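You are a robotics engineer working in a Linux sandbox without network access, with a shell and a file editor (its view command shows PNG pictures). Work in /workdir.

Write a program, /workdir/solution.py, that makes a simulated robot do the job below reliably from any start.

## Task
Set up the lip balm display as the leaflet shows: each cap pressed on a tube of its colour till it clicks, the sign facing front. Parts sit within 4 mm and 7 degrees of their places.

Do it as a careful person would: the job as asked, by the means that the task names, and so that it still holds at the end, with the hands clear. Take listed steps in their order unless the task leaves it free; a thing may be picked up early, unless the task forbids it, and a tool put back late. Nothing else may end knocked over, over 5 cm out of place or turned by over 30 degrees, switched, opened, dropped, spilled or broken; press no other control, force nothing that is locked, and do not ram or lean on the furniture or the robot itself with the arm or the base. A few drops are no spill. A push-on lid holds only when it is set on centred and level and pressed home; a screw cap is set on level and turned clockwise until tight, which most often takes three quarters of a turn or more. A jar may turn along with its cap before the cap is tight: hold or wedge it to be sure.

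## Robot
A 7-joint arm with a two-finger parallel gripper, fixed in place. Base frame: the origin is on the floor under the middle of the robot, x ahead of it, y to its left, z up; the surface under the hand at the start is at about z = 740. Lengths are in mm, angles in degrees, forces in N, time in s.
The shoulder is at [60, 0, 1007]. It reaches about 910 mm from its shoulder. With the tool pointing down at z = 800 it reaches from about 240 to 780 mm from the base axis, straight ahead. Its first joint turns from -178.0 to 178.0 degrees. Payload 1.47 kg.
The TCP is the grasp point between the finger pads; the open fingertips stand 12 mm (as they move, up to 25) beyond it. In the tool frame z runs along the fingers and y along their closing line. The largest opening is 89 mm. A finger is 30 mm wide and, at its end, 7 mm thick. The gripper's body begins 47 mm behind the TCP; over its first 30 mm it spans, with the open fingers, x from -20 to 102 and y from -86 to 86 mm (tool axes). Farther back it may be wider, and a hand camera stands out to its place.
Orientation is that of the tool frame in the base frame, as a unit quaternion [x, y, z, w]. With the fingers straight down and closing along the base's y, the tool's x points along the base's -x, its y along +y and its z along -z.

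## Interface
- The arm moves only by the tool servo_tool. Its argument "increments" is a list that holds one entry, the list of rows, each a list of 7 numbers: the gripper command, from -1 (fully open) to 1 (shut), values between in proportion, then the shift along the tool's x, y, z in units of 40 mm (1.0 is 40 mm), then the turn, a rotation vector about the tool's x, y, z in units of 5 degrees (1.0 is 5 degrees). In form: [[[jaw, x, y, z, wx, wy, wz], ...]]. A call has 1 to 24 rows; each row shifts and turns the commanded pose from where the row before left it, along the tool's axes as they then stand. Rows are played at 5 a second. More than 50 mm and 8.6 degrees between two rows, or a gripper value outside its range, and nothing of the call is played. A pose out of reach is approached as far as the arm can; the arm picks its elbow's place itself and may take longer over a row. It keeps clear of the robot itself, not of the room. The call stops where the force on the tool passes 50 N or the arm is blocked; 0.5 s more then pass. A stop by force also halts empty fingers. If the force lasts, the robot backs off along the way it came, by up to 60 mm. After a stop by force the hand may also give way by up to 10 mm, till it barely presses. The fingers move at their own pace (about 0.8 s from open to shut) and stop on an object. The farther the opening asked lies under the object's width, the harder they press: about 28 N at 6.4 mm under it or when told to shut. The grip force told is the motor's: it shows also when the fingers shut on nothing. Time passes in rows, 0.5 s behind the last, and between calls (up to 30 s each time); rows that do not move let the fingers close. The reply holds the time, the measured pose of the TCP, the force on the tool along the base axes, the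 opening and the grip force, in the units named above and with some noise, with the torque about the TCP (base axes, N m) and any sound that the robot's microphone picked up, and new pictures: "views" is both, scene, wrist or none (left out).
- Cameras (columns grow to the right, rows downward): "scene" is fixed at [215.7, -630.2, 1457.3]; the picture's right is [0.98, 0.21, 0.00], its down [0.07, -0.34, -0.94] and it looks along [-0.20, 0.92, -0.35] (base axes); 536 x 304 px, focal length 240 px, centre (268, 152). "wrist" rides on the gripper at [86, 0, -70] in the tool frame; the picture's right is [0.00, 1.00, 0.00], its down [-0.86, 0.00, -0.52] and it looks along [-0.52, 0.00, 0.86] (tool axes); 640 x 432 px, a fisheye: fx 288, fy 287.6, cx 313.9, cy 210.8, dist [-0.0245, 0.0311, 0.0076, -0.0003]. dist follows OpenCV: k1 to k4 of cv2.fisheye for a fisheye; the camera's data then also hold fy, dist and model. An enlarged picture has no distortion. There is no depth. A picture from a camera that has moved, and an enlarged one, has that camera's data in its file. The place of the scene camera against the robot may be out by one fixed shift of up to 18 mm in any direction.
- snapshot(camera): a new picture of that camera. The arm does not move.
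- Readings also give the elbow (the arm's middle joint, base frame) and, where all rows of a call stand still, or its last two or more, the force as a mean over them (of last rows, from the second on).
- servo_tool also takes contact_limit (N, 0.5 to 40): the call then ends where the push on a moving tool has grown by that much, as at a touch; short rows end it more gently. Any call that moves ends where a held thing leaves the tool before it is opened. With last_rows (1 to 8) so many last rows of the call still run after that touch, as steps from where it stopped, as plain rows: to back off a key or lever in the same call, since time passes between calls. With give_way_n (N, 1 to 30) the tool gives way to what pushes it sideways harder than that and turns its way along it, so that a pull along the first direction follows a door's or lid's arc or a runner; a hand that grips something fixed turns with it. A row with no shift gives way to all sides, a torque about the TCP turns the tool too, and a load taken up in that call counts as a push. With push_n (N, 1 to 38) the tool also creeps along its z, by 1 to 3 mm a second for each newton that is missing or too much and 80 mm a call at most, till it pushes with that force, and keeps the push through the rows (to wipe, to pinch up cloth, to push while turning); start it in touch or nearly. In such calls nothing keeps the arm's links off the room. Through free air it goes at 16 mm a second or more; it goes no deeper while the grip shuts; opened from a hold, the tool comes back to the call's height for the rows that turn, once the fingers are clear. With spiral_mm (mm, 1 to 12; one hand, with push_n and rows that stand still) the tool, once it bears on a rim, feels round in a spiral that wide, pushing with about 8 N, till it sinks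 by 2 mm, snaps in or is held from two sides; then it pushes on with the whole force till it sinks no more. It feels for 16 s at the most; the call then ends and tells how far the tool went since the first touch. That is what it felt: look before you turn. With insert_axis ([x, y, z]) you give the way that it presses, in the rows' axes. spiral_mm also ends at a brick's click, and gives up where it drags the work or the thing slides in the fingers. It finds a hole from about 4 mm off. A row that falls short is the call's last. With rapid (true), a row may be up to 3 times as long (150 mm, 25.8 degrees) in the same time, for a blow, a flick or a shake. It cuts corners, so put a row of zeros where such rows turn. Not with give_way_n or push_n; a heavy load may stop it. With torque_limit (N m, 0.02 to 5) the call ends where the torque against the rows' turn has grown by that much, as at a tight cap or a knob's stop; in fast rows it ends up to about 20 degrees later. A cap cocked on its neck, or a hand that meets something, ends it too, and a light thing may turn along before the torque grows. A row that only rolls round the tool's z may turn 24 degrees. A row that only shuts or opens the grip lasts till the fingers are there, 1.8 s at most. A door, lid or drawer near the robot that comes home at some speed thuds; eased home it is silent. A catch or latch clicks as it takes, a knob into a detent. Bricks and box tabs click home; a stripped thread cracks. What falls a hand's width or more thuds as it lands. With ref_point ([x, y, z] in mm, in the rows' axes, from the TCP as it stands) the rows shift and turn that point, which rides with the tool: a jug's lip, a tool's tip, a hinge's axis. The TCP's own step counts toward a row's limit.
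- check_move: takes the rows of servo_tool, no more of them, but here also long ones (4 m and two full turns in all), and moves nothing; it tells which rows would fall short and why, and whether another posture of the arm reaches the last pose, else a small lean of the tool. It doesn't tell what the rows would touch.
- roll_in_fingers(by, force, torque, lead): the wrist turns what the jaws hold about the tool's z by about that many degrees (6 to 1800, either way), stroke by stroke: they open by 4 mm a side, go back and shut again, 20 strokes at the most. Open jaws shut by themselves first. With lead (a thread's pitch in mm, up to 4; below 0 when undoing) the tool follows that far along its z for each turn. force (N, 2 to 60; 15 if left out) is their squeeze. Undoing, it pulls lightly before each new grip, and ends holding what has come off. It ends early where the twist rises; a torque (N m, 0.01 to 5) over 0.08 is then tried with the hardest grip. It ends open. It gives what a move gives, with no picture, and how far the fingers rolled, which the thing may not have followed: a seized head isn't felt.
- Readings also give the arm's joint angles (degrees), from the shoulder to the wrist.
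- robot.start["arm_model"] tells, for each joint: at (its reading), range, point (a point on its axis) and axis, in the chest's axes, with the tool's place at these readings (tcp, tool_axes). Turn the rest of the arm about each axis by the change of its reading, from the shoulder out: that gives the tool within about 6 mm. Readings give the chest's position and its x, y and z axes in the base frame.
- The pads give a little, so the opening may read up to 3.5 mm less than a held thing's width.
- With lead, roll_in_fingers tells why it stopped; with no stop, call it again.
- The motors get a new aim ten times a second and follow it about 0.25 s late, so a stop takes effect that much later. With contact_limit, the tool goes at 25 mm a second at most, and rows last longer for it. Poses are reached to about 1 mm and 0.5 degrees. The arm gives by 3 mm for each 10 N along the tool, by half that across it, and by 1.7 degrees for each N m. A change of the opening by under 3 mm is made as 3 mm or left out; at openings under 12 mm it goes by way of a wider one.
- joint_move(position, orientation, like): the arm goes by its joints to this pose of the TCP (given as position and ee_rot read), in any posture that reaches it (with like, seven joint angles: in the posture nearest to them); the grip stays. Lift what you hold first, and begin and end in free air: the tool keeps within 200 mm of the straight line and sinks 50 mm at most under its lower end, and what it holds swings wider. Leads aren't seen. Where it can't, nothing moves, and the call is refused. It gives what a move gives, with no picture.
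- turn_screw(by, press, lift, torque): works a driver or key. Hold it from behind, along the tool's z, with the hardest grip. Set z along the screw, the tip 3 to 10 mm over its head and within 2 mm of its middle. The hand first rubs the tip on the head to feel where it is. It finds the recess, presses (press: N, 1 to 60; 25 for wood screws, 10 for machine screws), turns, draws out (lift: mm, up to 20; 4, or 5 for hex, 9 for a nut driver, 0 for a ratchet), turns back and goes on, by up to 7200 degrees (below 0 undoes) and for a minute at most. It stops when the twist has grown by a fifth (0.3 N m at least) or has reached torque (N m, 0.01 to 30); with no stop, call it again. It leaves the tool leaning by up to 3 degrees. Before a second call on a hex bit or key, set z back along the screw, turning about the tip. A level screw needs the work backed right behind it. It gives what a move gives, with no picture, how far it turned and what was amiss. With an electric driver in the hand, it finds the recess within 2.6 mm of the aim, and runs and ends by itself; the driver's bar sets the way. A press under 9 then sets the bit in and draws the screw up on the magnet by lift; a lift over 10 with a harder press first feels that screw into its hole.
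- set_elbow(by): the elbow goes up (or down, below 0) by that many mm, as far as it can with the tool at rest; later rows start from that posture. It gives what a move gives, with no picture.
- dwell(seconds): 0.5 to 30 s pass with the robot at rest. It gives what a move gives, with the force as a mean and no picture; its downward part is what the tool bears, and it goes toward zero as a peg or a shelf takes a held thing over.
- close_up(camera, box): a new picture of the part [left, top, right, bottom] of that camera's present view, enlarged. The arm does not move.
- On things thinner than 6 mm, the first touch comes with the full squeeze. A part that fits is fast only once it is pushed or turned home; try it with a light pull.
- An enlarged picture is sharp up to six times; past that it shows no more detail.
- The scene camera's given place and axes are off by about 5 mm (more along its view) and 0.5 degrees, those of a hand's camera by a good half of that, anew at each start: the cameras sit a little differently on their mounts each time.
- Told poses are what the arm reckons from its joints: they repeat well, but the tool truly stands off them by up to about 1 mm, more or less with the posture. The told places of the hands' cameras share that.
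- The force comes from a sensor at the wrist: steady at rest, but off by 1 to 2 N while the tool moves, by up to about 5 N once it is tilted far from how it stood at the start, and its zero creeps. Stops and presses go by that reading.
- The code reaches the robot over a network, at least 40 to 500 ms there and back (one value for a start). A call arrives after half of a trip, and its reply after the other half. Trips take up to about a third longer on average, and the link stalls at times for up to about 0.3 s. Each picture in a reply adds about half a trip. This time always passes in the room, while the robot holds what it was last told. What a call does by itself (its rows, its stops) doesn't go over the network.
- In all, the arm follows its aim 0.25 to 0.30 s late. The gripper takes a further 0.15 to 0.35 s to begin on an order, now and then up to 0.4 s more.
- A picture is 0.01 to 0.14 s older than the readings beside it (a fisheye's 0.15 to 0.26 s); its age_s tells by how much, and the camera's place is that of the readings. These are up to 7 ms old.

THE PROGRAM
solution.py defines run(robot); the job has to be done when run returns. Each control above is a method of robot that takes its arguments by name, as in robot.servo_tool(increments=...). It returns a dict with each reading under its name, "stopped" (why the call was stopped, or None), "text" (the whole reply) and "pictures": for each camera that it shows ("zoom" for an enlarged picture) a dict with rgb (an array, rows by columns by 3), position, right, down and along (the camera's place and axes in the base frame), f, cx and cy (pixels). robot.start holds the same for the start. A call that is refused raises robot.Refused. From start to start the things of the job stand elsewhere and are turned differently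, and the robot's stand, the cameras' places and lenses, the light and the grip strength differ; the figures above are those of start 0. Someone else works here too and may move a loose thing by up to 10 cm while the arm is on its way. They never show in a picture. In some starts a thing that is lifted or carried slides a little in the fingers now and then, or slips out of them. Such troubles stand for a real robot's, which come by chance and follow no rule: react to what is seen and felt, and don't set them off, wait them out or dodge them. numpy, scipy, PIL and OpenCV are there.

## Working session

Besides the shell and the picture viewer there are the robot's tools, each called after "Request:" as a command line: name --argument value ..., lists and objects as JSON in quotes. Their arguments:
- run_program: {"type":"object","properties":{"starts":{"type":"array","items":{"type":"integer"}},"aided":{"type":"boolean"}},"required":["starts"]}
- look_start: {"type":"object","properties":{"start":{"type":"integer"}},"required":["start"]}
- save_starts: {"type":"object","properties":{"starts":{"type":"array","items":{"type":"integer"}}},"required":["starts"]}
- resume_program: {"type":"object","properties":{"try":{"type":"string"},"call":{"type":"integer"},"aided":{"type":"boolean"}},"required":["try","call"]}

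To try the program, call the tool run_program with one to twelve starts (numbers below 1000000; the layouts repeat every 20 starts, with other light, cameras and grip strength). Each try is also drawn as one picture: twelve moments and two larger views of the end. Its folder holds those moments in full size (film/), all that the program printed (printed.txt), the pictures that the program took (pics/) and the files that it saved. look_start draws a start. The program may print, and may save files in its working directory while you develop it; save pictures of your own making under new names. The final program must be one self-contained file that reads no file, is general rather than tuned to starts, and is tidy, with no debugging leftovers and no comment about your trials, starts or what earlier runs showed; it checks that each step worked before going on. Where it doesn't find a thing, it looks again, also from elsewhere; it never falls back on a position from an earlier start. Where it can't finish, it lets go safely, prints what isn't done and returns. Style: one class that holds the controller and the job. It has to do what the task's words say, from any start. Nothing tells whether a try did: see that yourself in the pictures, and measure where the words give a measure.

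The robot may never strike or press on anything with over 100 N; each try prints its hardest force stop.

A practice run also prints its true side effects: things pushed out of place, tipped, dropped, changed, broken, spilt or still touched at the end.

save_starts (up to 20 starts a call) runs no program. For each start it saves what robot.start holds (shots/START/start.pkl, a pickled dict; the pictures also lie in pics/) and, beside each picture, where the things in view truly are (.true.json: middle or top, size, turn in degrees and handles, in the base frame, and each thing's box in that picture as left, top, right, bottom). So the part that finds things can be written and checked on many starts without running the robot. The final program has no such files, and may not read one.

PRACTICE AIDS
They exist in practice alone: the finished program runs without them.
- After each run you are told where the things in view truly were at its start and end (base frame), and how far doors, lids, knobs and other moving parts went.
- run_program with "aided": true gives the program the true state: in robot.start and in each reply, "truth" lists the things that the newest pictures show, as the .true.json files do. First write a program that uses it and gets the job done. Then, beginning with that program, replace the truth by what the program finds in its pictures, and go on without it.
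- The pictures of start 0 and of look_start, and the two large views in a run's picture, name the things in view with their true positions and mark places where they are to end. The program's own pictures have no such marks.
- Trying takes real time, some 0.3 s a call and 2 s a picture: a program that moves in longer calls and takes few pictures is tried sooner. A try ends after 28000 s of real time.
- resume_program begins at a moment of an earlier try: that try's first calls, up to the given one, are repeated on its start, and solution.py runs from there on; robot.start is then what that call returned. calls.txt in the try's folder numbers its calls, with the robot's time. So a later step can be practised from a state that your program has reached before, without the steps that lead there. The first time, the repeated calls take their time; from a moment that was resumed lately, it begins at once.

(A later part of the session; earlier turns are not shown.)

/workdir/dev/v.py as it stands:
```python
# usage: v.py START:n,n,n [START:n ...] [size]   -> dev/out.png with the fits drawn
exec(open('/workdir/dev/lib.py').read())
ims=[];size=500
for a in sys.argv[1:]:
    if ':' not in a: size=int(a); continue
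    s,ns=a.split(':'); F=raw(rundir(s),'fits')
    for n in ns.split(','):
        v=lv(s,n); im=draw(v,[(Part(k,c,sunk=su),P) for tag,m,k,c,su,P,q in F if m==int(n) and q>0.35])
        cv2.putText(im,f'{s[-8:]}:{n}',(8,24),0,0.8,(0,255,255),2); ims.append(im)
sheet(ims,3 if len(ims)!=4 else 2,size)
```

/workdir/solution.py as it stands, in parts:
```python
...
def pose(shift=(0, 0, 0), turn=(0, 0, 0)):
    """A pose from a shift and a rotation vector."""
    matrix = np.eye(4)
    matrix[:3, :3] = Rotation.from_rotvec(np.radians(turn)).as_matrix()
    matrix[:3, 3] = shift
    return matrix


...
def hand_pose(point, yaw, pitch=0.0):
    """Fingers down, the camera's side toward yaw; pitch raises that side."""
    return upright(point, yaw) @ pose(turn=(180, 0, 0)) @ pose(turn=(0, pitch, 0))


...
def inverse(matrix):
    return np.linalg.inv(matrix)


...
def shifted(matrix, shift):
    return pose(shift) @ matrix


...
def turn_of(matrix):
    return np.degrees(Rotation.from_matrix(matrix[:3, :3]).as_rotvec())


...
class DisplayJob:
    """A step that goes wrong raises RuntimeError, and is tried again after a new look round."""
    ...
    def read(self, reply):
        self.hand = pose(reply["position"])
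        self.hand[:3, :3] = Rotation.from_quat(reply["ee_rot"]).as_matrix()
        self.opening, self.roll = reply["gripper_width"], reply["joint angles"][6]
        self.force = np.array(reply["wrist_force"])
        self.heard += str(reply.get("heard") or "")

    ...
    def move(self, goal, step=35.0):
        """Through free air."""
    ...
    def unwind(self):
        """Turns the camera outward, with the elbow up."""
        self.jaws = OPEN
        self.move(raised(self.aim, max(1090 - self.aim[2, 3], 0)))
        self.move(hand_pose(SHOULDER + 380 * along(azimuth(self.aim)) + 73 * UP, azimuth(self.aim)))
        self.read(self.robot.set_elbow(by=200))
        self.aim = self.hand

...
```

Request:
run_program --starts '[21,24,25,26,27,28,29,30,31]' --aided true

```text
start 21: the program ran to its end; ended at 717 s after 364 calls; force stops 0; side effects: none; picture: runs/018_start21/film.png
truly, at the start (base frame, mm): display stand middle [489.0, -182.0, 766.0], turned 66.0 degrees; mint lip balm middle [523.0, 14.0, 776.0], turned -173.0 degrees; rose lip balm middle [495.0, 75.0, 776.0], turned -148.0 degrees; honey lip balm middle [587.0, 36.0, 776.0], turned -123.0 degrees; mint lip balm middle [477.0, 33.0, 776.0], turned -98.0 degrees; rose lip balm middle [569.0, -6.0, 776.0], turned -73.0 degrees; honey lip balm middle [541.0, 56.0, 776.0], turned -48.0 degrees; sign post middle [513.0, -382.0, 806.0], turned -76.0 degrees; sign post middle [528.0, -440.0, 806.0], turned -166.0 degrees; display sign middle [556.0, -402.0, 781.0], turned -76.0 degrees; balm cap middle [323.0, -354.0, 757.0], turned 81.0 degrees; balm cap middle [430.0, -410.0, 757.0], turned 62.0 degrees; balm cap middle [365.0, -408.0, 757.0], turned 81.0 degrees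; balm cap middle [422.0, -370.0, 757.0], turned 81.0 degrees; balm cap middle [373.0, -362.0, 757.0], turned 81.0 degrees; balm cap middle [316.0, -400.0, 757.0], turned 81.0 degrees
truly, at the end (base frame, mm): display stand middle [487.0, -183.0, 766.0], turned 65.0 degrees; mint lip balm middle [509.0, -243.0, 781.0], turned 163.0 degrees; rose lip balm middle [486.0, -182.0, 803.0], turned -129.0 degrees; honey lip balm middle [547.0, -160.0, 781.0], turned -147.0 degrees; mint lip balm middle [467.0, -223.0, 803.0], turned 164.0 degrees; rose lip balm middle [528.0, -201.0, 781.0], turned -147.0 degrees; honey lip balm middle [504.0, -141.0, 803.0], turned -42.0 degrees; sign post middle [413.0, -223.0, 824.0], turned 65.0 degrees; sign post middle [470.0, -100.0, 824.0], turned -115.0 degrees; display sign middle [441.0, -162.0, 875.0], turned 65.0 degrees; balm cap middle [467.0, -223.0, 830.0], turned 112.0 degrees; balm cap middle [528.0, -201.0, 808.0], turned 113.0 degrees; balm cap middle [547.0, -160.0, 808.0], turned 112.0 degrees; balm cap middle [509.0, -243.0, 808.0], turned 143.0 degrees; balm cap middle [486.0, -182.0, 830.0], turned 108.0 degrees; balm cap middle [504.0, -141.0, 830.0], turned 170.0 degrees

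start 24: the program ran to its end; ended at 694 s after 362 calls; force stops 0; side effects: none; picture: runs/018_start24/film.png
truly, at the start (base frame, mm): display stand middle [459.0, 263.0, 766.0], turned 52.0 degrees; mint lip balm middle [354.0, 425.0, 776.0], turned -99.0 degrees; rose lip balm middle [286.0, 415.0, 776.0], turned -74.0 degrees; honey lip balm middle [349.0, 493.0, 776.0], turned -49.0 degrees; mint lip balm middle [322.0, 386.0, 776.0], turned -24.0 degrees; rose lip balm middle [385.0, 464.0, 776.0], turned 1.0 degrees; honey lip balm middle [318.0, 454.0, 776.0], turned 26.0 degrees; sign post middle [669.0, 212.0, 806.0], turned -56.0 degrees; sign post middle [702.0, 163.0, 806.0], turned -146.0 degrees; display sign middle [716.0, 208.0, 781.0], turned -56.0 degrees; balm cap middle [492.0, 58.0, 757.0], turned 148.0 degrees; balm cap middle [584.0, 119.0, 757.0], turned 148.0 degrees; balm cap middle [557.0, 76.0, 757.0], turned 148.0 degrees; balm cap middle [536.0, 158.0, 757.0], turned 115.0 degrees; balm cap middle [509.0, 123.0, 757.0], turned 138.0 degrees; balm cap middle [531.0, 34.0, 757.0], turned 148.0 degrees
truly, at the end (base frame, mm): display stand middle [456.0, 260.0, 766.0], turned 52.0 degrees; mint lip balm middle [464.0, 196.0, 781.0], turned 164.0 degrees; rose lip balm middle [455.0, 261.0, 803.0], turned -89.0 degrees; honey lip balm middle [520.0, 267.0, 781.0], turned -149.0 degrees; mint lip balm middle [427.0, 226.0, 803.0], turned 4.0 degrees; rose lip balm middle [492.0, 232.0, 781.0], turned -138.0 degrees; honey lip balm middle [483.0, 297.0, 803.0], turned -87.0 degrees; sign post middle [374.0, 237.0, 825.0], turned 52.0 degrees; sign post middle [460.0, 344.0, 825.0], turned -128.0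 degrees; display sign middle [418.0, 292.0, 875.0], turned 52.0 degrees; balm cap middle [427.0, 226.0, 830.0], turned 174.0 degrees; balm cap middle [492.0, 232.0, 808.0], turned 85.0 degrees; balm cap middle [520.0, 267.0, 808.0], turned 106.0 degrees; balm cap middle [464.0, 196.0, 808.0], turned 63.0 degrees; balm cap middle [455.0, 261.0, 830.0], turned 164.0 degrees; balm cap middle [483.0, 297.0, 830.0], turned -154.0 degrees
rose tube of the front row: a move fell short (out of reach)

start 25: the program ran to its end; ended at 626 s after 362 calls; force stops 0; side effects: none; picture: runs/018_start25/film.png
truly, at the start (base frame, mm): display stand middle [474.0, 286.0, 766.0], turned 64.0 degrees; mint lip balm middle [380.0, 439.0, 776.0], turned -120.0 degrees; rose lip balm middle [314.0, 454.0, 776.0], turned -95.0 degrees; honey lip balm middle [400.0, 504.0, 776.0], turned -70.0 degrees; mint lip balm middle [337.0, 414.0, 776.0], turned -45.0 degrees; rose lip balm middle [423.0, 464.0, 776.0], turned -20.0 degrees; honey lip balm middle [357.0, 479.0, 776.0], turned 5.0 degrees; sign post middle [679.0, 248.0, 806.0], turned -44.0 degrees; sign post middle [723.0, 206.0, 806.0], turned -134.0 degrees; display sign middle [726.0, 253.0, 781.0], turned -44.0 degrees; balm cap middle [509.0, 75.0, 757.0], turned 122.0 degrees; balm cap middle [618.0, 89.0, 757.0], turned 122.0 degrees; balm cap middle [576.0, 63.0, 757.0], turned 122.0 degrees; balm cap middle [594.0, 128.0, 757.0], turned 122.0 degrees; balm cap middle [538.0, 111.0, 757.0], turned -65.0 degrees; balm cap middle [517.0, 37.0, 757.0], turned 142.0 degrees
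truly, at the end (base frame, mm): display stand middle [474.0, 286.0, 766.0], turned 64.0 degrees; mint lip balm middle [495.0, 226.0, 781.0], turned -26.0 degrees; rose lip balm middle [473.0, 287.0, 803.0], turned -108.0 degrees; honey lip balm middle [535.0, 307.0, 781.0], turned -145.0 degrees; mint lip balm middle [453.0, 247.0, 803.0], turned -129.0 degrees; rose lip balm middle [515.0, 266.0, 781.0], turned -138.0 degrees; honey lip balm middle [492.0, 328.0, 803.0], turned -54.0 degrees; sign post middle [399.0, 247.0, 824.0], turned 64.0 degrees; sign post middle [459.0, 369.0, 824.0], turned -116.0 degrees; display sign middle [428.0, 308.0, 875.0], turned 64.0 degrees; balm cap middle [453.0, 247.0, 830.0], turned 145.0 degrees; balm cap middle [515.0, 266.0, 808.0], turned 88.0 degrees; balm cap middle [535.0, 307.0, 808.0], turned 85.0 degrees; balm cap middle [495.0, 226.0, 808.0], turned 82.0 degrees; balm cap middle [473.0, 287.0, 830.0], turned -21.0 degrees; balm cap middle [492.0, 328.0, 830.0], turned -176.0 degrees
rose cap of the front row: the cap can't be gripped where it is
left post: a move fell short (out of reach)

start 26: the program ran to its end; ended at 703 s after 427 calls; force stops 0; side effects: none; picture: runs/018_start26/film.png
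truly, at the start (base frame, mm): display stand middle [354.0, -92.0, 766.0], turned -177.0 degrees; mint lip balm middle [366.0, 87.0, 776.0], turned -142.0 degrees; rose lip balm middle [310.0, 126.0, 776.0], turned -117.0 degrees; honey lip balm middle [410.0, 140.0, 776.0], turned -92.0 degrees; mint lip balm middle [317.0, 80.0, 776.0], turned -67.0 degrees; rose lip balm middle [416.0, 94.0, 776.0], turned -42.0 degrees; honey lip balm middle [360.0, 133.0, 776.0], turned -17.0 degrees; sign post middle [485.0, -270.0, 806.0], turned -87.0 degrees; sign post middle [489.0, -330.0, 806.0], turned -177.0 degrees; display sign middle [523.0, -298.0, 781.0], turned -87.0 degrees; balm cap middle [289.0, -220.0, 757.0], turned 74.0 degrees; balm cap middle [372.0, -292.0, 757.0], turned 74.0 degrees; balm cap middle [324.0, -278.0, 757.0], turned 74.0 degrees; balm cap middle [385.0, -248.0, 757.0], turned 74.0 degrees; balm cap middle [355.0, -223.0, 757.0], turned -73.0 degrees; balm cap middle [276.0, -264.0, 757.0], turned 74.0 degrees
truly, at the end (base frame, mm): display stand middle [354.0, -92.0, 766.0], turned -177.0 degrees; mint lip balm middle [397.0, -45.0, 781.0], turned 118.0 degrees; rose lip balm middle [355.0, -95.0, 803.0], turned -158.0 degrees; honey lip balm middle [307.0, -50.0, 781.0], turned -26.0 degrees; mint lip balm middle [400.0, -92.0, 803.0], turned -168.0 degrees; rose lip balm middle [352.0, -48.0, 781.0], turned 154.0 degrees; honey lip balm middle [310.0, -97.0, 803.0], turned 2.0 degrees; sign post middle [425.0, -138.0, 824.0], turned -177.0 degrees; sign post middle [289.0, -146.0, 824.0], turned 3.0 degrees; display sign middle [357.0, -142.0, 875.0], turned -177.0 degrees; balm cap middle [400.0, -92.0, 830.0], turned 101.0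 degrees; balm cap middle [352.0, -48.0, 808.0], turned 28.0 degrees; balm cap middle [307.0, -50.0, 808.0], turned 27.0 degrees; balm cap middle [397.0, -45.0, 808.0], turned 61.0 degrees; balm cap middle [355.0, -95.0, 830.0], turned -14.0 degrees; balm cap middle [310.0, -97.0, 830.0], turned 112.0 degrees
honey tube of the back row: a move fell short (stopped in row 10: the held thing left the tool; the commanded pose is now the measured one)

start 27: the program ran to its end; ended at 784 s after 401 calls; force stops 0; side effects: none; picture: runs/018_start27/film.png
truly, at the start (base frame, mm): display stand middle [437.0, -236.0, 766.0], turned 8.0 degrees; mint lip balm middle [311.0, -90.0, 776.0], turned -161.0 degrees; rose lip balm middle [270.0, -35.0, 776.0], turned -136.0 degrees; honey lip balm middle [369.0, -54.0, 776.0], turned -111.0 degrees; mint lip balm middle [262.0, -80.0, 776.0], turned -86.0 degrees; rose lip balm middle [360.0, -99.0, 776.0], turned -61.0 degrees; honey lip balm middle [319.0, -45.0, 776.0], turned -36.0 degrees; sign post middle [475.0, -411.0, 806.0], turned -87.0 degrees; sign post middle [478.0, -470.0, 806.0], turned -177.0 degrees; display sign middle [513.0, -439.0, 781.0], turned -87.0 degrees; balm cap middle [262.0, -346.0, 757.0], turned 106.0 degrees; balm cap middle [354.0, -405.0, 757.0], turned 94.0 degrees; balm cap middle [304.0, -409.0, 757.0], turned 94.0 degrees; balm cap middle [351.0, -360.0, 757.0], turned 94.0 degrees; balm cap middle [301.0, -363.0, 757.0], turned 94.0 degrees; balm cap middle [254.0, -412.0, 757.0], turned 94.0 degrees
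truly, at the end (base frame, mm): display stand middle [437.0, -236.0, 766.0], turned 8.0 degrees; mint lip balm middle [399.0, -288.0, 781.0], turned 133.0 degrees; rose lip balm middle [437.0, -234.0, 803.0], turned -143.0 degrees; honey lip balm middle [488.0, -275.0, 781.0], turned -178.0 degrees; mint lip balm middle [393.0, -241.0, 803.0], turned -33.0 degrees; rose lip balm middle [444.0, -281.0, 781.0], turned -68.0 degrees; honey lip balm middle [482.0, -228.0, 803.0], turned 47.0 degrees; sign post middle [363.0, -197.0, 824.0], turned 8.0 degrees; sign post middle [497.0, -177.0, 824.0], turned -171.0 degrees; display sign middle [430.0, -188.0, 875.0], turned 8.0 degrees; balm cap middle [393.0, -241.0, 830.0], turned 147.0 degrees; balm cap middle [437.0, -234.0, 830.0], turned 135.0 degrees; balm cap middle [488.0, -275.0, 808.0], turned 72.0 degrees; balm cap middle [399.0, -288.0, 808.0], turned 58.0 degrees; balm cap middle [444.0, -281.0, 808.0], turned 69.0 degrees; balm cap middle [482.0, -228.0, 830.0], turned 151.0 degrees
rose cap of the front row: a move fell short (stopped in row 11: the arm was blocked (hand on something outside); the commanded pose is now the measured one)
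rose cap of the front row: a move fell short (out of reach)
rose cap of the front row: a move fell short (out of reach)

start 28: the program ran to its end; ended at 569 s after 331 calls; force stops 0; side effects: none; picture: runs/018_start28/film.png
truly, at the start (base frame, mm): display stand middle [420.0, 242.0, 766.0], turned -108.0 degrees; mint lip balm middle [307.0, 390.0, 776.0], turned -79.0 degrees; rose lip balm middle [247.0, 358.0, 776.0], turned -54.0 degrees; honey lip balm middle [279.0, 452.0, 776.0], turned -29.0 degrees; mint lip balm middle [290.0, 343.0, 776.0], turned -4.0 degrees; rose lip balm middle [323.0, 438.0, 776.0], turned 21.0 degrees; honey lip balm middle [263.0, 405.0, 776.0], turned 46.0 degrees; sign post middle [620.0, 205.0, 806.0], turned -46.0 degrees; sign post middle [661.0, 162.0, 806.0], turned -136.0 degrees; display sign middle [667.0, 209.0, 781.0], turned -46.0 degrees; balm cap middle [477.0, 82.0, 757.0], turned 138.0 degrees; balm cap middle [578.0, 126.0, 757.0], turned 138.0 degrees; balm cap middle [544.0, 89.0, 757.0], turned 138.0 degrees; balm cap middle [544.0, 157.0, 757.0], turned 138.0 degrees; balm cap middle [510.0, 120.0, 757.0], turned 138.0 degrees; balm cap middle [511.0, 52.0, 757.0], turned 138.0 degrees
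truly, at the end (base frame, mm): display stand middle [420.0, 242.0, 766.0], turned -108.0 degrees; mint lip balm middle [391.0, 299.0, 781.0], turned -152.0 degrees; rose lip balm middle [422.0, 242.0, 803.0], turned -58.0 degrees; honey lip balm middle [364.0, 213.0, 781.0], turned -120.0 degrees; mint lip balm middle [436.0, 284.0, 803.0], turned 57.0 degrees; rose lip balm middle [377.0, 255.0, 781.0], turned -1.0 degrees; honey lip balm middle [409.0, 199.0, 803.0], turned 114.0 degrees; sign post middle [488.0, 292.0, 824.0], turned -108.0 degrees; sign post middle [447.0, 162.0, 824.0], turned 72.0 degrees; display sign middle [469.0, 227.0, 875.0], turned -108.0 degrees; balm cap middle [436.0, 284.0, 830.0], turned -173.0 degrees; balm cap middle [377.0, 255.0, 808.0], turned 166.0 degrees; balm cap middle [364.0, 213.0, 808.0], turned 115.0 degrees; balm cap middle [391.0, 299.0, 808.0], turned 171.0 degrees; balm cap middle [422.0, 242.0, 830.0], turned -174.0 degrees; balm cap middle [409.0, 199.0, 830.0], turned -175.0 degrees

start 29: the program ran to its end; ended at 676 s after 346 calls; force stops 0; side effects: none; picture: runs/018_start29/film.png
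truly, at the start (base frame, mm): display stand middle [498.0, 237.0, 766.0], turned 60.0 degrees; mint lip balm middle [334.0, 361.0, 776.0], turned -113.0 degrees; rose lip balm middle [266.0, 368.0, 776.0], turned -88.0 degrees; honey lip balm middle [347.0, 428.0, 776.0], turned -63.0 degrees; mint lip balm middle [294.0, 331.0, 776.0], turned -38.0 degrees; rose lip balm middle [374.0, 391.0, 776.0], turned -13.0 degrees; honey lip balm middle [307.0, 398.0, 776.0], turned 12.0 degrees; sign post middle [685.0, 136.0, 806.0], turned -47.0 degrees; sign post middle [726.0, 92.0, 806.0], turned -137.0 degrees; display sign middle [732.0, 139.0, 781.0], turned -47.0 degrees; balm cap middle [509.0, 17.0, 757.0], turned 129.0 degrees; balm cap middle [616.0, 44.0, 757.0], turned 129.0 degrees; balm cap middle [577.0, 13.0, 757.0], turned 129.0 degrees; balm cap middle [587.0, 80.0, 757.0], turned 129.0 degrees; balm cap middle [548.0, 48.0, 757.0], turned 129.0 degrees; balm cap middle [538.0, -19.0, 757.0], turned 129.0 degrees
truly, at the end (base frame, mm): display stand middle [498.0, 236.0, 766.0], turned 60.0 degrees; mint lip balm middle [515.0, 175.0, 781.0], turned 162.0 degrees; rose lip balm middle [497.0, 238.0, 803.0], turned -117.0 degrees; honey lip balm middle [560.0, 253.0, 781.0], turned -154.0 degrees; mint lip balm middle [475.0, 199.0, 803.0], turned -128.0 degrees; rose lip balm middle [538.0, 214.0, 781.0], turned 32.0 degrees; honey lip balm middle [519.0, 277.0, 803.0], turned -62.0 degrees; sign post middle [421.0, 202.0, 824.0], turned 60.0 degrees; sign post middle [489.0, 320.0, 824.0], turned -120.0 degrees; display sign middle [456.0, 261.0, 875.0], turned 60.0 degrees; balm cap middle [475.0, 199.0, 830.0], turned 170.0 degrees; balm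 cap middle [538.0, 214.0, 808.0], turned 90.0 degrees; balm cap middle [560.0, 253.0, 808.0], turned 93.0 degrees; balm cap middle [515.0, 175.0, 808.0], turned 122.0 degrees; balm cap middle [497.0, 238.0, 830.0], turned 162.0 degrees; balm cap middle [519.0, 277.0, 830.0], turned -179.0 degrees

start 30: the program ran to its end; ended at 605 s after 336 calls; force stops 0; side effects: none; picture: runs/018_start30/film.png
truly, at the start (base frame, mm): display stand middle [358.0, 246.0, 766.0], turned 81.0 degrees; mint lip balm middle [297.0, 467.0, 776.0], turned -91.0 degrees; rose lip balm middle [232.0, 447.0, 776.0], turned -66.0 degrees; honey lip balm middle [283.0, 534.0, 776.0], turned -41.0 degrees; mint lip balm middle [272.0, 424.0, 776.0], turned -16.0 degrees; rose lip balm middle [322.0, 510.0, 776.0], turned 9.0 degrees; honey lip balm middle [257.0, 490.0, 776.0], turned 34.0 degrees; sign post middle [640.0, 245.0, 806.0], turned -44.0 degrees; sign post middle [684.0, 204.0, 806.0], turned -134.0 degrees; display sign middle [687.0, 251.0, 781.0], turned -44.0 degrees; balm cap middle [498.0, 124.0, 757.0], turned -165.0 degrees; balm cap middle [596.0, 99.0, 757.0], turned 110.0 degrees; balm cap middle [549.0, 82.0, 757.0], turned 110.0 degrees; balm cap middle [580.0, 142.0, 757.0], turned 110.0 degrees; balm cap middle [533.0, 125.0, 757.0], turned 110.0 degrees; balm cap middle [502.0, 65.0, 757.0], turned 110.0 degrees
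truly, at the end (base frame, mm): display stand middle [358.0, 246.0, 766.0], turned 81.0 degrees; mint lip balm middle [396.0, 195.0, 781.0], turned -159.0 degrees; rose lip balm middle [356.0, 247.0, 803.0], turned -76.0 degrees; honey lip balm middle [410.0, 284.0, 781.0], turned -109.0 degrees; mint lip balm middle [350.0, 203.0, 803.0], turned 3.0 degrees; rose lip balm middle [403.0, 239.0, 781.0], turned -130.0 degrees; honey lip balm middle [363.0, 292.0, 803.0], turned -50.0 degrees; sign post middle [299.0, 187.0, 824.0], turned 81.0 degrees; sign post middle [319.0, 321.0, 824.0], turned -98.0 degrees; display sign middle [309.0, 253.0, 875.0], turned 81.0 degrees; balm cap middle [350.0, 203.0, 830.0], turned -114.0 degrees; balm cap middle [403.0, 239.0, 808.0], turned 91.0 degrees; balm cap middle [410.0, 284.0, 808.0], turned 91.0 degrees; balm cap middle [396.0, 195.0, 808.0], turned 116.0 degrees; balm cap middle [356.0, 247.0, 830.0], turned 168.0 degrees; balm cap middle [363.0, 292.0, 830.0], turned 168.0 degrees

start 31: the program ran to its end; ended at 612 s after 345 calls; force stops 0; side effects: none; picture: runs/018_start31/film.png
truly, at the start (base frame, mm): display stand middle [483.0, -173.0, 766.0], turned 104.0 degrees; mint lip balm middle [368.0, -19.0, 776.0], turned -146.0 degrees; rose lip balm middle [315.0, 23.0, 776.0], turned -121.0 degrees; honey lip balm middle [415.0, 30.0, 776.0], turned -96.0 degrees; mint lip balm middle [318.0, -23.0, 776.0], turned -71.0 degrees; rose lip balm middle [418.0, -16.0, 776.0], turned -46.0 degrees; honey lip balm middle [365.0, 27.0, 776.0], turned -21.0 degrees; sign post middle [558.0, -376.0, 806.0], turned -91.0 degrees; sign post middle [557.0, -436.0, 806.0], turned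 179.0 degrees; display sign middle [594.0, -407.0, 781.0], turned -91.0 degrees; balm cap middle [285.0, -388.0, 757.0], turned 29.0 degrees; balm cap middle [398.0, -386.0, 757.0], turned 108.0 degrees; balm cap middle [351.0, -401.0, 757.0], turned 108.0 degrees; balm cap middle [384.0, -342.0, 757.0], turned 108.0 degrees; balm cap middle [337.0, -357.0, 757.0], turned 108.0 degrees; balm cap middle [303.0, -416.0, 757.0], turned 108.0 degrees
truly, at the end (base frame, mm): display stand middle [483.0, -173.0, 766.0], turned 104.0 degrees; mint lip balm middle [538.0, -205.0, 781.0], turned -135.0 degrees; rose lip balm middle [481.0, -173.0, 803.0], turned 178.0 degrees; honey lip balm middle [516.0, -118.0, 781.0], turned -81.0 degrees; mint lip balm middle [492.0, -217.0, 803.0], turned -11.0 degrees; rose lip balm middle [527.0, -162.0, 781.0], turned 32.0 degrees; honey lip balm middle [470.0, -130.0, 803.0], turned -167.0 degrees; sign post middle [451.0, -251.0, 824.0], turned 104.0 degrees; sign post middle [417.0, -119.0, 824.0], turned -76.0 degrees; display sign middle [434.0, -185.0, 875.0], turned 104.0 degrees; balm cap middle [492.0, -217.0, 830.0], turned 77.0 degrees; balm cap middle [527.0, -162.0, 808.0], turned 171.0 degrees; balm cap middle [516.0, -118.0, 808.0], turned 172.0 degrees; balm cap middle [538.0, -205.0, 808.0], turned 171.0 degrees; balm cap middle [481.0, -173.0, 830.0], turned 98.0 degrees; balm cap middle [470.0, -130.0, 830.0], turned 117.0 degrees
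```

```bash
cd /workdir; for s in 24 25 27; do d=runs/018_start$s; echo == $d; grep -v " loc " $d/log.txt | grep -B7 -A6 -E "!!" | cut -c1-230 | head -70; done
```

```text
== runs/018_start24
[ 340.3]     hold v43 tube rose [493.9 233.7 789.5] yaw -142.8 lean 0.4 q 0.97 err [-0.2 -0.1 -0.2] tilt 0 yaw -141.0
[ 340.3]        hold [ 0.11 -0.   59.9 ] -> [-1.11 -0.05 59.85] turn [0.   0.38 0.  ]
[ 343.7]     call 193 {'contact_limit': 5.0} p [495.6, 232.9, 827.9] F [-0.3, 0.4, -0.1] w 15.1 q7 59.7 | row 6: touch | 
[ 343.7]     > spiral call 193
[ 361.9]       call 194 {'push_n': 8, 'spiral_mm': 3} p [492.0, 232.5, 809.3] F [0.3, -10.0, 10.7] w 15.1 q7 59.4 |  | 
[ 362.9]     call 195 {'contact_limit': 5.0} p [492.2, 232.5, 809.2] F [0.2, -9.7, 13.8] w 15.1 q7 60.2 |  | 
[ 362.9]     > release call 195
[ 367.0]       !! a move fell short (out of reach)
[ 367.0]     !! a move fell short (out of reach)
[ 367.0]   !! a move fell short (out of reach)
[ 367.0] > recover call 197
[ 370.4]   > find_stand call 199
[ 374.1] > do_step rose tube of the front row  call 201
[ 379.1]   > inspect rose tube of the front row call 202
[ 379.1]   > inspect rose tube of the front row call 203
[ 379.1] > do_step honey tube of the front row  call 204
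== runs/018_start25
[ 375.7]     call 224 {'contact_limit': 5.0} p [496.1, 226.1, 831.0] F [-0.7, 0.1, 1.8] w 16.5 q7 25.4 | row 11: touch | 
[ 375.7]     > release call 224
[ 378.9]   > inspect mint cap of the front row call 226
[ 378.9]   > press_cap mint cap of the front row  call 227
[ 387.3]     call 231 {'contact_limit': 20} p [496.5, 227.7, 840.6] F [-3.2, -0.4, 14.1] w 0.0 q7 26.5 |  | snap
[ 390.9] > do_step rose cap of the front row  call 233
[ 390.9]   > pick cap  call 233
[ 390.9]     !! the cap can't be gripped where it is
[ 390.9]   !! the cap can't be gripped where it is
[ 390.9] > recover call 233
[ 394.1]   > find_stand call 235
[ 398.0] > do_step rose cap of the front row  call 237
[ 403.1]   > inspect rose cap of the front row call 238
[ 403.1]   > take_stock call 239
[ 415.7]   > pick cap  call 251
--
[ 484.3]   > press_cap honey cap of the front row  call 292
[ 492.3]     call 296 {'contact_limit': 20} p [534.7, 308.8, 841.4] F [-0.9, -0.3, 14.5] w 0.0 q7 86.5 |  | 
[ 497.6]     call 298 {'contact_limit': 26} p [534.4, 308.7, 840.5] F [-1.1, -0.8, 16.8] w 0.0 q7 86.7 |  | snap
[ 501.2] > do_step left post  call 300
[ 501.2]   > pick post  call 300
[ 510.2]     call 307 {'contact_limit': 5.0} p [680.2, 246.5, 864.9] F [-0.6, 0.0, 0.7] w 24.9 q7 85.4 |  | 
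[ 514.0]   > set_in left post call 309
[ 515.9]     !! a move fell short (out of reach)
[ 515.9]   !! a move fell short (out of reach)
[ 515.9] > recover call 310
[ 517.4]   > find_stand call 311
[ 522.3] > do_step left post  call 314
[ 522.3]   > set_in left post call 314
[ 528.1]     hold v76 post  [398.6 246.  812.1] yaw 64.0 lean 0.5 q 0.97 err [-0.9 -0.1 -0.4] tilt 0 yaw 64.0
[ 528.1]        hold [ -0.05  -0.   121.2 ] -> [ -1.71  -0.2  121.2 ] turn [-0.18  0.15 -0.05]
== runs/018_start27
[ 460.7]     call 240 {'contact_limit': 20} p [401.9, -287.8, 840.6] F [-1.3, 1.4, 16.6] w 0.0 q7 31.6 |  | snap
[ 464.8] > do_step rose cap of the front row  call 242
[ 464.8]   > stand_up cap call 242
[ 477.6]     hollowness 1 -0.12
[ 488.9]     hollowness 0 -0.02
[ 488.9]     > pick cap  call 253
[ 494.8]       call 255 {} p [789.3, -47.7, 940.5] F [-1.6, -1.2, -0.3] w 25.2 q7 87.9 | row 11: the arm was blocked (hand on something outside) | 
[ 494.8]       !! a move fell short (stopped in row 11: the arm was blocked (hand on something outside); the commanded pose is now the measured one)
[ 494.8]     !! a move fell short (stopped in row 11: the arm was blocked (hand on something outside); the commanded pose is now the measured one)
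[ 494.8]   !! a move fell short (stopped in row 11: the arm was blocked (hand on something outside); the commanded pose is now the measured one)
[ 494.8] > recover call 255
[ 497.7]   > find_stand call 257
[ 502.5] > do_step rose cap of the front row  call 259
[ 507.9]   > inspect rose cap of the front row call 260
[ 507.9]   > take_stock call 261
[ 534.8]   > stand_up cap call 280
[ 549.8]     !! a move fell short (out of reach)
[ 549.8]   !! a move fell short (out of reach)
[ 549.8] > recover call 284
[ 553.1]   !! a move fell short (out of reach)
[ 553.1] > recover call 286
[ 556.2]   > find_stand call 288
[ 559.9] > do_step rose cap of the front row  call 290
[ 565.1]   > inspect rose cap of the front row call 291
[ 565.1]   > take_stock call 292
[ 569.2]   > pick cap  call 296
```

```bash
cd /workdir; for s in 21 24; do d=runs/018_start$s; echo == $d; grep -E "do_step|stand .*err|push_n" $d/log.txt | cut -c1-170 | awk '{$1=$1};1' | head -70; done
```

```text
== runs/018_start21
[ 10.6] loc v2 stand [ 487.7 -182.5 740. ] yaw 66.2 lean 0.0 q 0.87 err [-1.3 -0.5 -0. ] tilt 0 yaw 66.0
[ 39.9] loc v3 stand [ 489.8 -183.3 738.1] yaw 66.2 lean 0.1 q 0.98 err [ 0.9 -1.3 -1.9] tilt 0 yaw 66.0
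[ 39.9] loc v4 stand [ 488.1 -182.7 737.7] yaw 66.3 lean 0.2 q 0.98 err [-1. -0.7 -2.3] tilt 0 yaw 66.0
[ 39.9] loc v5 stand [ 489. -182. 737.1] yaw 66.3 lean 0.6 q 0.95 err [-0.2 0.2 -2.9] tilt 0 yaw 66.0
[ 39.9] loc v6 stand [ 490.2 -180.3 737.6] yaw 66.2 lean 0.2 q 0.96 err [ 1.2 1.8 -2.4] tilt 0 yaw 66.0
[ 89.5] > do_step mint tube of the back row call 52
[ 119.1] loc v33 stand [ 489. -181.4 740. ] yaw 66.5 lean 0.0 q 1.00 err [0. 0.6 0. ] tilt 0 yaw 66.0
[ 130.0] > do_step rose tube of the back row call 70
[ 154.4] loc v37 stand [ 489.2 -181.8 740. ] yaw 66.5 lean 0.0 q 0.89 err [0.2 0.2 0. ] tilt 0 yaw 66.0
[ 165.3] > do_step honey tube of the back row call 88
[ 191.0] loc v41 stand [ 489.4 -181.7 740. ] yaw 66.4 lean 0.0 q 0.93 err [0.4 0.3 0. ] tilt 0 yaw 66.0
[ 201.6] > do_step mint cap of the back row call 107
[ 248.5] > do_step rose cap of the back row call 131
[ 293.2] > do_step honey cap of the back row call 155
[ 340.1] > do_step mint tube of the front row call 179
[ 363.1] loc v57 stand [ 489.3 -181.5 740. ] yaw 66.4 lean 0.0 q 0.98 err [0.3 0.5 0. ] tilt 0 yaw 66.0
[ 374.2] > do_step rose tube of the front row call 197
[ 399.8] loc v61 stand [ 489.1 -181.6 740. ] yaw 66.5 lean 0.0 q 0.95 err [0.1 0.4 0. ] tilt 0 yaw 66.0
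[ 414.4] call 213 {'push_n': 8, 'spiral_mm': 3} p [526.9, -200.3, 809.6] F [-0.2, -0.1, 0.3] w 15.2 q7 45.6 | row 5: it sank and bears again, or is held from two si
[ 420.4] > do_step honey tube of the front row call 217
[ 444.8] loc v65 stand [ 486.7 -182.8 740. ] yaw 65.8 lean 0.0 q 0.97 err [-0.3 0.2 0. ] tilt 0 yaw 65.0
[ 455.6] > do_step mint cap of the front row call 235
[ 503.3] > do_step rose cap of the front row call 259
[ 549.3] > do_step honey cap of the front row call 283
[ 596.0] > do_step left post call 307
[ 621.1] loc v81 stand [ 486. -181.8 740. ] yaw 65.5 lean 0.0 q 0.91 err [-1. 1.2 0. ] tilt 0 yaw 65.0
[ 631.4] call 323 {'push_n': 8, 'spiral_mm': 3} p [414.5, -222.4, 883.0] F [-0.2, 0.2, 0.6] w 14.0 q7 -46.5 | row 5: it sank and bears again, or is held from two si
[ 637.4] > do_step right post call 327
[ 662.4] loc v85 stand [ 487.4 -182.7 740. ] yaw 65.5 lean 0.0 q 0.87 err [0.4 0.3 0. ] tilt 0 yaw 65.0
[ 670.9] call 342 {'push_n': 8, 'spiral_mm': 3} p [473.3, -102.2, 882.7] F [0.0, 0.3, 0.3] w 14.0 q7 56.7 | row 5: it sank and bears again, or is held from two side
[ 676.7] > do_step sign call 346
[ 699.8] loc v89 stand [ 486.4 -182.5 740. ] yaw 65.4 lean 0.0 q 0.87 err [-0.6 0.5 -0. ] tilt 0 yaw 65.0
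== runs/018_start24
[ 8.7] loc v2 stand [460. 267.9 740. ] yaw 52.5 lean 0.0 q 0.96 err [1. 4.9 0. ] tilt 0 yaw 52.0
[ 31.4] loc v3 stand [457.1 263.5 743. ] yaw 52.3 lean 0.3 q 0.96 err [-1.8 0.7 3. ] tilt 0 yaw 52.0
[ 31.4] loc v4 stand [458.9 265.5 742.2] yaw 52.4 lean 0.4 q 0.91 err [0.1 2.4 2.2] tilt 0 yaw 52.0
[ 31.4] loc v5 stand [460.6 264. 743.5] yaw 52.5 lean 0.8 q 0.97 err [1.3 1. 3.5] tilt 0 yaw 52.0
[ 31.4] loc v6 stand [459.3 261.2 742.4] yaw 52.3 lean 0.7 q 0.99 err [ 0. -1.7 2.4] tilt 0 yaw 52.0
[ 38.1] > do_step mint tube of the back row call 27
[ 59.7] loc v15 stand [458.6 263.8 740. ] yaw 52.3 lean 0.0 q 0.85 err [-0.4 0.8 -0. ] tilt 0 yaw 52.0
[ 81.5] call 42 {'push_n': 8, 'spiral_mm': 3} p [428.4, 228.1, 831.1] F [3.8, -6.4, 8.7] w 15.1 q7 -7.6 | |
[ 86.9] > do_step rose tube of the back row call 46
[ 106.1] loc v19 stand [458.4 262.7 740. ] yaw 52.5 lean 0.0 q 0.80 err [ 0.4 0.7 -0. ] tilt 0 yaw 52.0
[ 127.6] call 62 {'push_n': 8, 'spiral_mm': 3} p [456.1, 262.6, 831.2] F [2.6, -6.4, 9.0] w 15.1 q7 -9.0 | |
[ 132.5] > do_step honey tube of the back row call 66
[ 154.7] loc v23 stand [458.1 261.1 740. ] yaw 52.5 lean 0.0 q 0.81 err [ 0.1 0.1 -0. ] tilt 0 yaw 52.0
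[ 163.9] > do_step mint cap of the back row call 84
[ 201.1] > do_step rose cap of the back row call 108
[ 243.4] > do_step honey cap of the back row call 134
[ 285.8] > do_step mint tube of the front row call 160
[ 306.0] loc v39 stand [457.9 260.8 740. ] yaw 52.3 lean 0.0 q 0.96 err [-0.1 -0.2 -0. ] tilt 0 yaw 52.0
[ 315.0] > do_step rose tube of the front row call 178
[ 340.3] loc v43 stand [457.9 261. 740. ] yaw 52.4 lean 0.0 q 0.98 err [-0.1 0. -0. ] tilt 0 yaw 52.0
[ 361.9] call 194 {'push_n': 8, 'spiral_mm': 3} p [492.0, 232.5, 809.3] F [0.3, -10.0, 10.7] w 15.1 q7 59.4 | |
[ 374.1] loc v44 stand [458.1 260.7 740. ] yaw 51.6 lean 0.0 q 0.84 err [ 1.1 1.7 -0. ] tilt 0 yaw 51.0
[ 374.1] > do_step rose tube of the front row call 201
[ 379.1] > do_step honey tube of the front row call 204
[ 400.5] loc v49 stand [457. 258.7 740. ] yaw 51.7 lean 0.0 q 0.98 err [ 0. -0.3 0. ] tilt 0 yaw 51.0
[ 409.6] > do_step mint cap of the front row call 221
[ 452.8] > do_step rose cap of the front row call 247
[ 496.6] > do_step honey cap of the front row call 273
[ 545.6] > do_step left post call 301
[ 565.3] loc v65 stand [457.1 260.1 740. ] yaw 51.7 lean 0.0 q 0.85 err [ 0.1 1.1 -0. ] tilt 0 yaw 51.0
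[ 587.8] call 317 {'push_n': 8, 'spiral_mm': 3} p [375.5, 240.6, 880.5] F [3.9, -4.4, 8.5] w 14.0 q7 -11.9 | |
[ 593.1] > do_step right post call 321
[ 612.9] loc v69 stand [457.7 259.7 740. ] yaw 51.4 lean 0.0 q 0.80 err [ 0.7 -0.3 -0. ] tilt 0 yaw 51.0
[ 635.4] call 337 {'push_n': 8, 'spiral_mm': 3} p [463.9, 347.2, 881.1] F [-3.4, -5.7, 9.3] w 14.0 q7 -10.2 | |
[ 640.7] > do_step sign call 341
[ 661.0] loc v73 stand [457.6 260.7 740. ] yaw 51.2 lean 0.0 q 0.92 err [ 0.6 0.7 -0. ] tilt 0 yaw 51.0
[ 687.0] call 357 {'push_n': 8, 'spiral_mm': 3} p [417.5, 291.5, 915.1] F [4.5, 4.0, 7.1] w 3.2 q7 -14.4 | |
```

```bash
cd /workdir; d=runs/018_start24; grep -E "hold v|stand .*err|call .*limit|push_n|do_step" $d/log.txt | cut -c1-190 | awk '{$1=$1};1' | sed -n '6,22p;80,110p'; head -5 $d/calls.txt | cut -c1-300; sed -n 38,44p $d/calls.txt | cut -c1-400
```

```text
[ 38.1] > do_step mint tube of the back row call 27
[ 50.7] call 33 {'contact_limit': 5.0} p [322.4, 387.1, 805.7] F [0.2, 0.3, 0.1] w 24.5 q7 45.9 | |
[ 59.7] hold v15 tube mint [429.9 229.2 812.2] yaw 37.2 lean 0.5 q 0.97 err [-0.4 -0.8 -0.6] tilt 0 yaw 9.0
[ 59.7] loc v15 stand [458.6 263.8 740. ] yaw 52.3 lean 0.0 q 0.85 err [-0.4 0.8 -0. ] tilt 0 yaw 52.0
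[ 63.1] call 41 {'contact_limit': 5.0} p [430.7, 229.1, 850.8] F [-0.1, 0.2, -0.6] w 15.1 q7 -8.2 | row 5: touch |
[ 81.5] call 42 {'push_n': 8, 'spiral_mm': 3} p [428.4, 228.1, 831.1] F [3.8, -6.4, 8.7] w 15.1 q7 -7.6 | |
[ 82.4] call 43 {'contact_limit': 5.0} p [428.6, 228.4, 831.0] F [3.8, -7.8, 12.6] w 15.1 q7 -8.4 | |
[ 86.9] > do_step rose tube of the back row call 46
[ 96.7] call 53 {'contact_limit': 5.0} p [286.6, 415.3, 805.7] F [-0.1, 0.3, -0.4] w 25.2 q7 -1.0 | |
[ 106.1] hold v19 tube rose [456.7 265. 811.6] yaw -22.6 lean 0.2 q 0.97 err [-0.4 -0.1 -0.1] tilt 0 yaw -96.0
[ 106.1] loc v19 stand [458.4 262.7 740. ] yaw 52.5 lean 0.0 q 0.80 err [ 0.4 0.7 -0. ] tilt 0 yaw 52.0
[ 109.4] call 61 {'contact_limit': 5.0} p [457.3, 263.9, 850.3] F [0.2, 0.2, -0.6] w 15.1 q7 -8.7 | row 6: touch |
[ 127.6] call 62 {'push_n': 8, 'spiral_mm': 3} p [456.1, 262.6, 831.2] F [2.6, -6.4, 9.0] w 15.1 q7 -9.0 | |
[ 128.4] call 63 {'contact_limit': 5.0} p [456.3, 262.9, 831.1] F [1.8, -7.4, 12.1] w 15.1 q7 -7.8 | |
[ 132.5] > do_step honey tube of the back row call 66
[ 143.7] call 73 {'contact_limit': 5.0} p [317.4, 453.7, 805.4] F [0.2, 0.2, 0.0] w 25.2 q7 -90.8 | |
[ 154.7] hold v23 tube honey [483.5 299.1 811.7] yaw -112.2 lean 0.5 q 0.98 err [ 0.2 0.2 -0. ] tilt 0 yaw -87.0
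[ 545.6] > do_step left post call 301
[ 554.3] call 308 {'contact_limit': 5.0} p [669.6, 209.4, 864.7] F [0.1, -0.2, -0.4] w 24.8 q7 68.3 | |
[ 565.3] hold v65 post [373.5 234.5 811.8] yaw 51.7 lean 0.5 q 0.92 err [ 0.3 -0. 0.3] tilt 0 yaw 52.0
[ 565.3] loc v65 stand [457.1 260.1 740. ] yaw 51.7 lean 0.0 q 0.85 err [ 0.1 1.1 -0. ] tilt 0 yaw 51.0
[ 569.0] call 316 {'contact_limit': 5.0} p [378.3, 239.9, 910.1] F [-0.1, -0.1, -0.2] w 14.0 q7 -13.6 | row 7: touch |
[ 587.8] call 317 {'push_n': 8, 'spiral_mm': 3} p [375.5, 240.6, 880.5] F [3.9, -4.4, 8.5] w 14.0 q7 -11.9 | |
[ 588.6] call 318 {'contact_limit': 5.0} p [375.8, 241.2, 880.4] F [3.2, -4.4, 10.0] w 14.0 q7 -12.6 | |
[ 593.1] > do_step right post call 321
[ 602.8] call 328 {'contact_limit': 5.0} p [702.9, 162.9, 865.0] F [0.2, -0.3, -0.1] w 25.2 q7 -24.9 | |
[ 612.9] hold v69 post [460.2 346.1 811.8] yaw -128.5 lean 0.6 q 0.94 err [-0.3 -0.4 0.3] tilt 0 yaw -129.0
[ 612.9] loc v69 stand [457.7 259.7 740. ] yaw 51.4 lean 0.0 q 0.80 err [ 0.7 -0.3 -0. ] tilt 0 yaw 51.0
[ 616.5] call 336 {'contact_limit': 5.0} p [462.9, 345.3, 910.7] F [-0.1, 0.0, -0.3] w 14.0 q7 -10.9 | row 7: touch |
[ 635.4] call 337 {'push_n': 8, 'spiral_mm': 3} p [463.9, 347.2, 881.1] F [-3.4, -5.7, 9.3] w 14.0 q7 -10.2 | |
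[ 636.2] call 338 {'contact_limit': 5.0} p [464.0, 347.1, 881.1] F [-3.7, -5.4, 10.6] w 14.0 q7 -10.3 | |
[ 640.7] > do_step sign call 341
[ 651.5] call 348 {'contact_limit': 5.0} p [714.0, 206.2, 817.3] F [-0.1, -0.1, 0.0] w 25.2 q7 66.7 | |
[ 661.0] hold v73 sign [418.6 292. 907.2] yaw 51.7 lean 0.2 q 0.93 err [0.7 1.2 4.2] tilt 0 yaw 52.0
[ 661.0] loc v73 stand [457.6 260.7 740. ] yaw 51.2 lean 0.0 q 0.92 err [ 0.6 0.7 -0. ] tilt 0 yaw 51.0
[ 668.2] call 355 {'contact_limit': 5.0} p [418.5, 290.6, 916.5] F [0.0, -0.5, -0.3] w 2.9 q7 -12.4 | |
[ 669.7] call 356 {'contact_limit': 5.0} p [419.9, 291.0, 915.7] F [-0.2, 0.0, 0.2] w 2.9 q7 -12.5 | row 4: touch |
[ 687.0] call 357 {'push_n': 8, 'spiral_mm': 3} p [417.5, 291.5, 915.1] F [4.5, 4.0, 7.1] w 3.2 q7 -14.4 | |
[ 688.3] call 358 {'contact_limit': 5.0} p [418.3, 291.7, 915.0] F [0.4, 0.6, 0.6] w 2.9 q7 -13.5 | row 4: touch |
1 0.1 s snapshot
2 1.4 s servo_tool
3 6.2 s servo_tool
4 7.1 s set_elbow
5 8.7 s servo_tool
38 59.7 s servo_tool
39 59.8 s close_up
40 61.5 s servo_tool
41 63.1 s servo_tool
42 81.5 s servo_tool
43 82.4 s servo_tool
44 84.8 s servo_tool
```

```bash
cd /workdir; python dev/v.py 24:15,19,65,69 640
```

```text
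(no output)
```

View /workdir/dev/out.png

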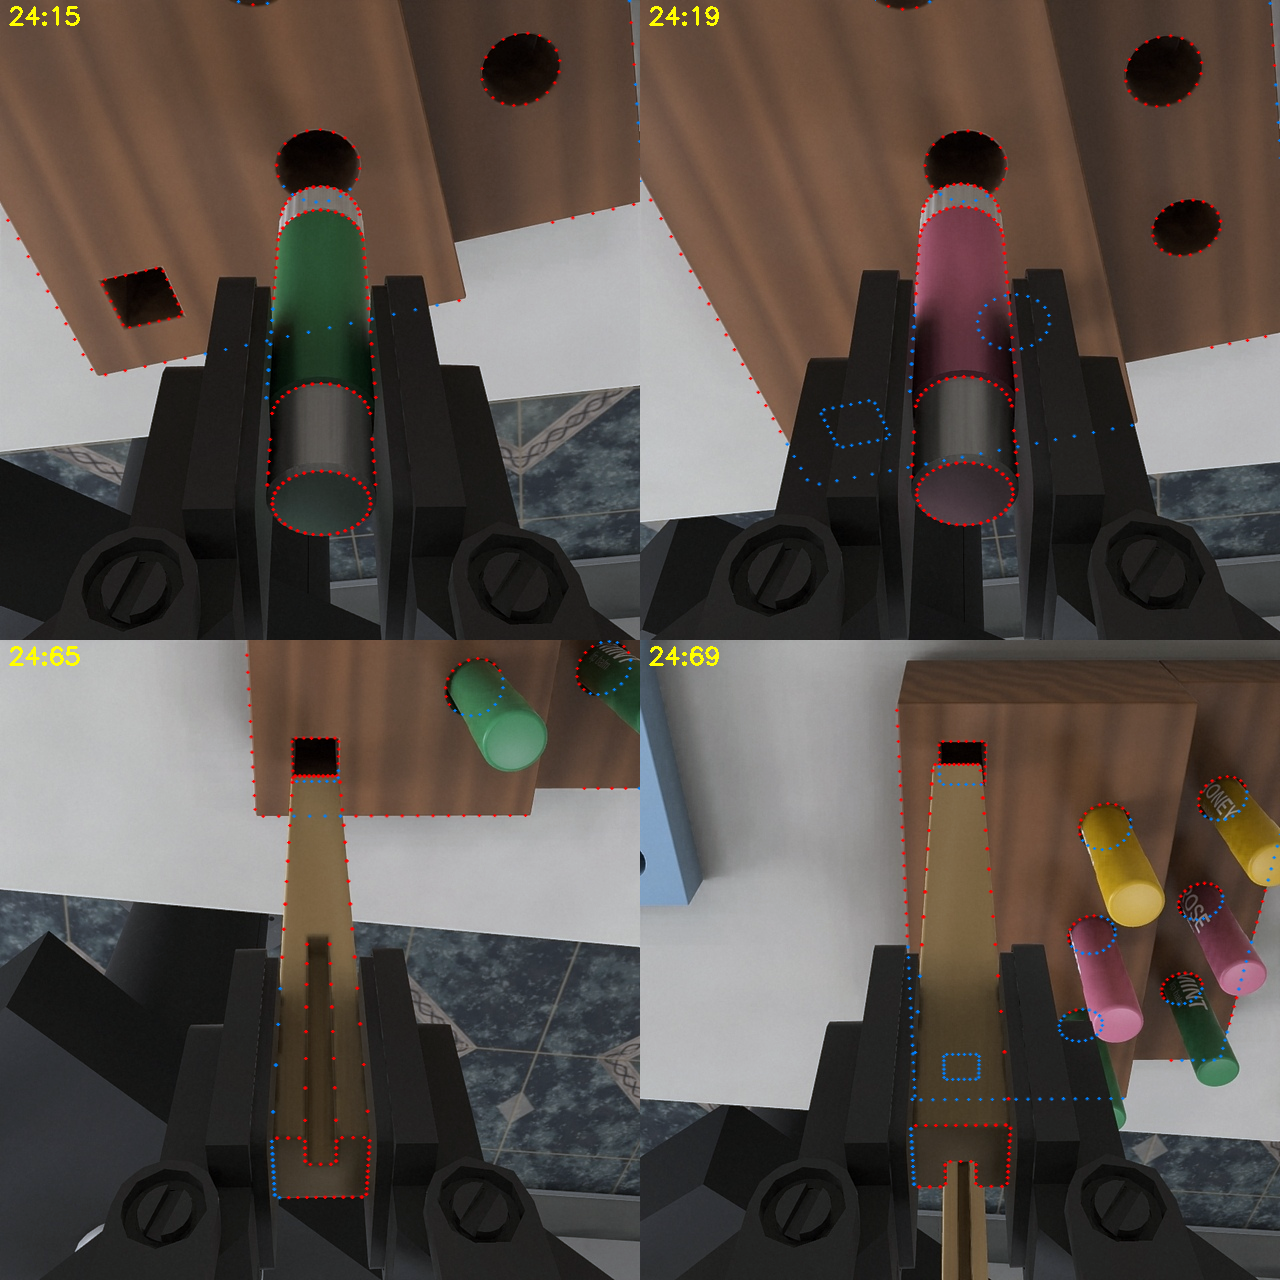

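```bash
cd /workdir; cp solution.py /tmp/keep.py; cat src/*.py > solution.py; cat >> solution.py <<'EOF'

np.set_printoptions(precision=2, suppress=True, linewidth=200)
def run(robot):
    j = DisplayJob(robot); j.unwind()
    f = open("log.txt", "w")
    base = hand_pose((430, 229, 960), 37)
    j.move(base)
    cmd = j.aim.copy()
    def go(shift, rows=2, turn=(0,0,0), **o):
        nonlocal cmd
        new = shifted(cmd, shift) @ pose(turn=turn); ch = inverse(cmd) @ new; cmd = new
        n = o.pop("n", 1)
        R = [[0.4, *ch[:3, 3] / 40 / n, *turn_of(ch) / 5 / n]] * n + [[0.4, 0, 0, 0, 0, 0, 0]] * (rows - 1)
        r = robot.servo_tool(increments=[R], **o); j.read(r)
        print(shift, turn, rows, o, "lag", (j.hand - cmd)[:3, 3], turn_of(j.hand @ inverse(cmd)), r["position"], file=f)
    go((0,0,0)); go((0,0,0))
    for s in [(0,0,-16),(0,0,0),(0,0,16),(0,0,-16),(.3,0,0),(.3,0,0),(.3,0,0),(-.3,0,0),(-.3,0,0),(-.3,0,0),(-.3,0,0),(-.3,0,0),(0,.5,0),(0,.5,0),(0,.5,0),(0,-.5,0),(0,-.5,0),(0,-.5,0),(5,0,0),(-5,0,0),(0,5,0),(0,-5,0)]: go(s)
    for k in range(6): go((0,0,-2), 1, contact_limit=5)
    for k in range(3): go((0,0,2), 1)
    for k in range(3): go((0,0,-6), 1, contact_limit=5, n=3)
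    for t in [(.3,0,0)]*3+[(-.3,0,0)]*3+[(0,.3,0)]*3+[(0,-.3,0)]*3+[(0,0,.3)]*3+[(0,0,-.3)]*3: go((0,0,0),2,t)
    go((0,0,0),10)
EOF
```

```text
(no output)
```

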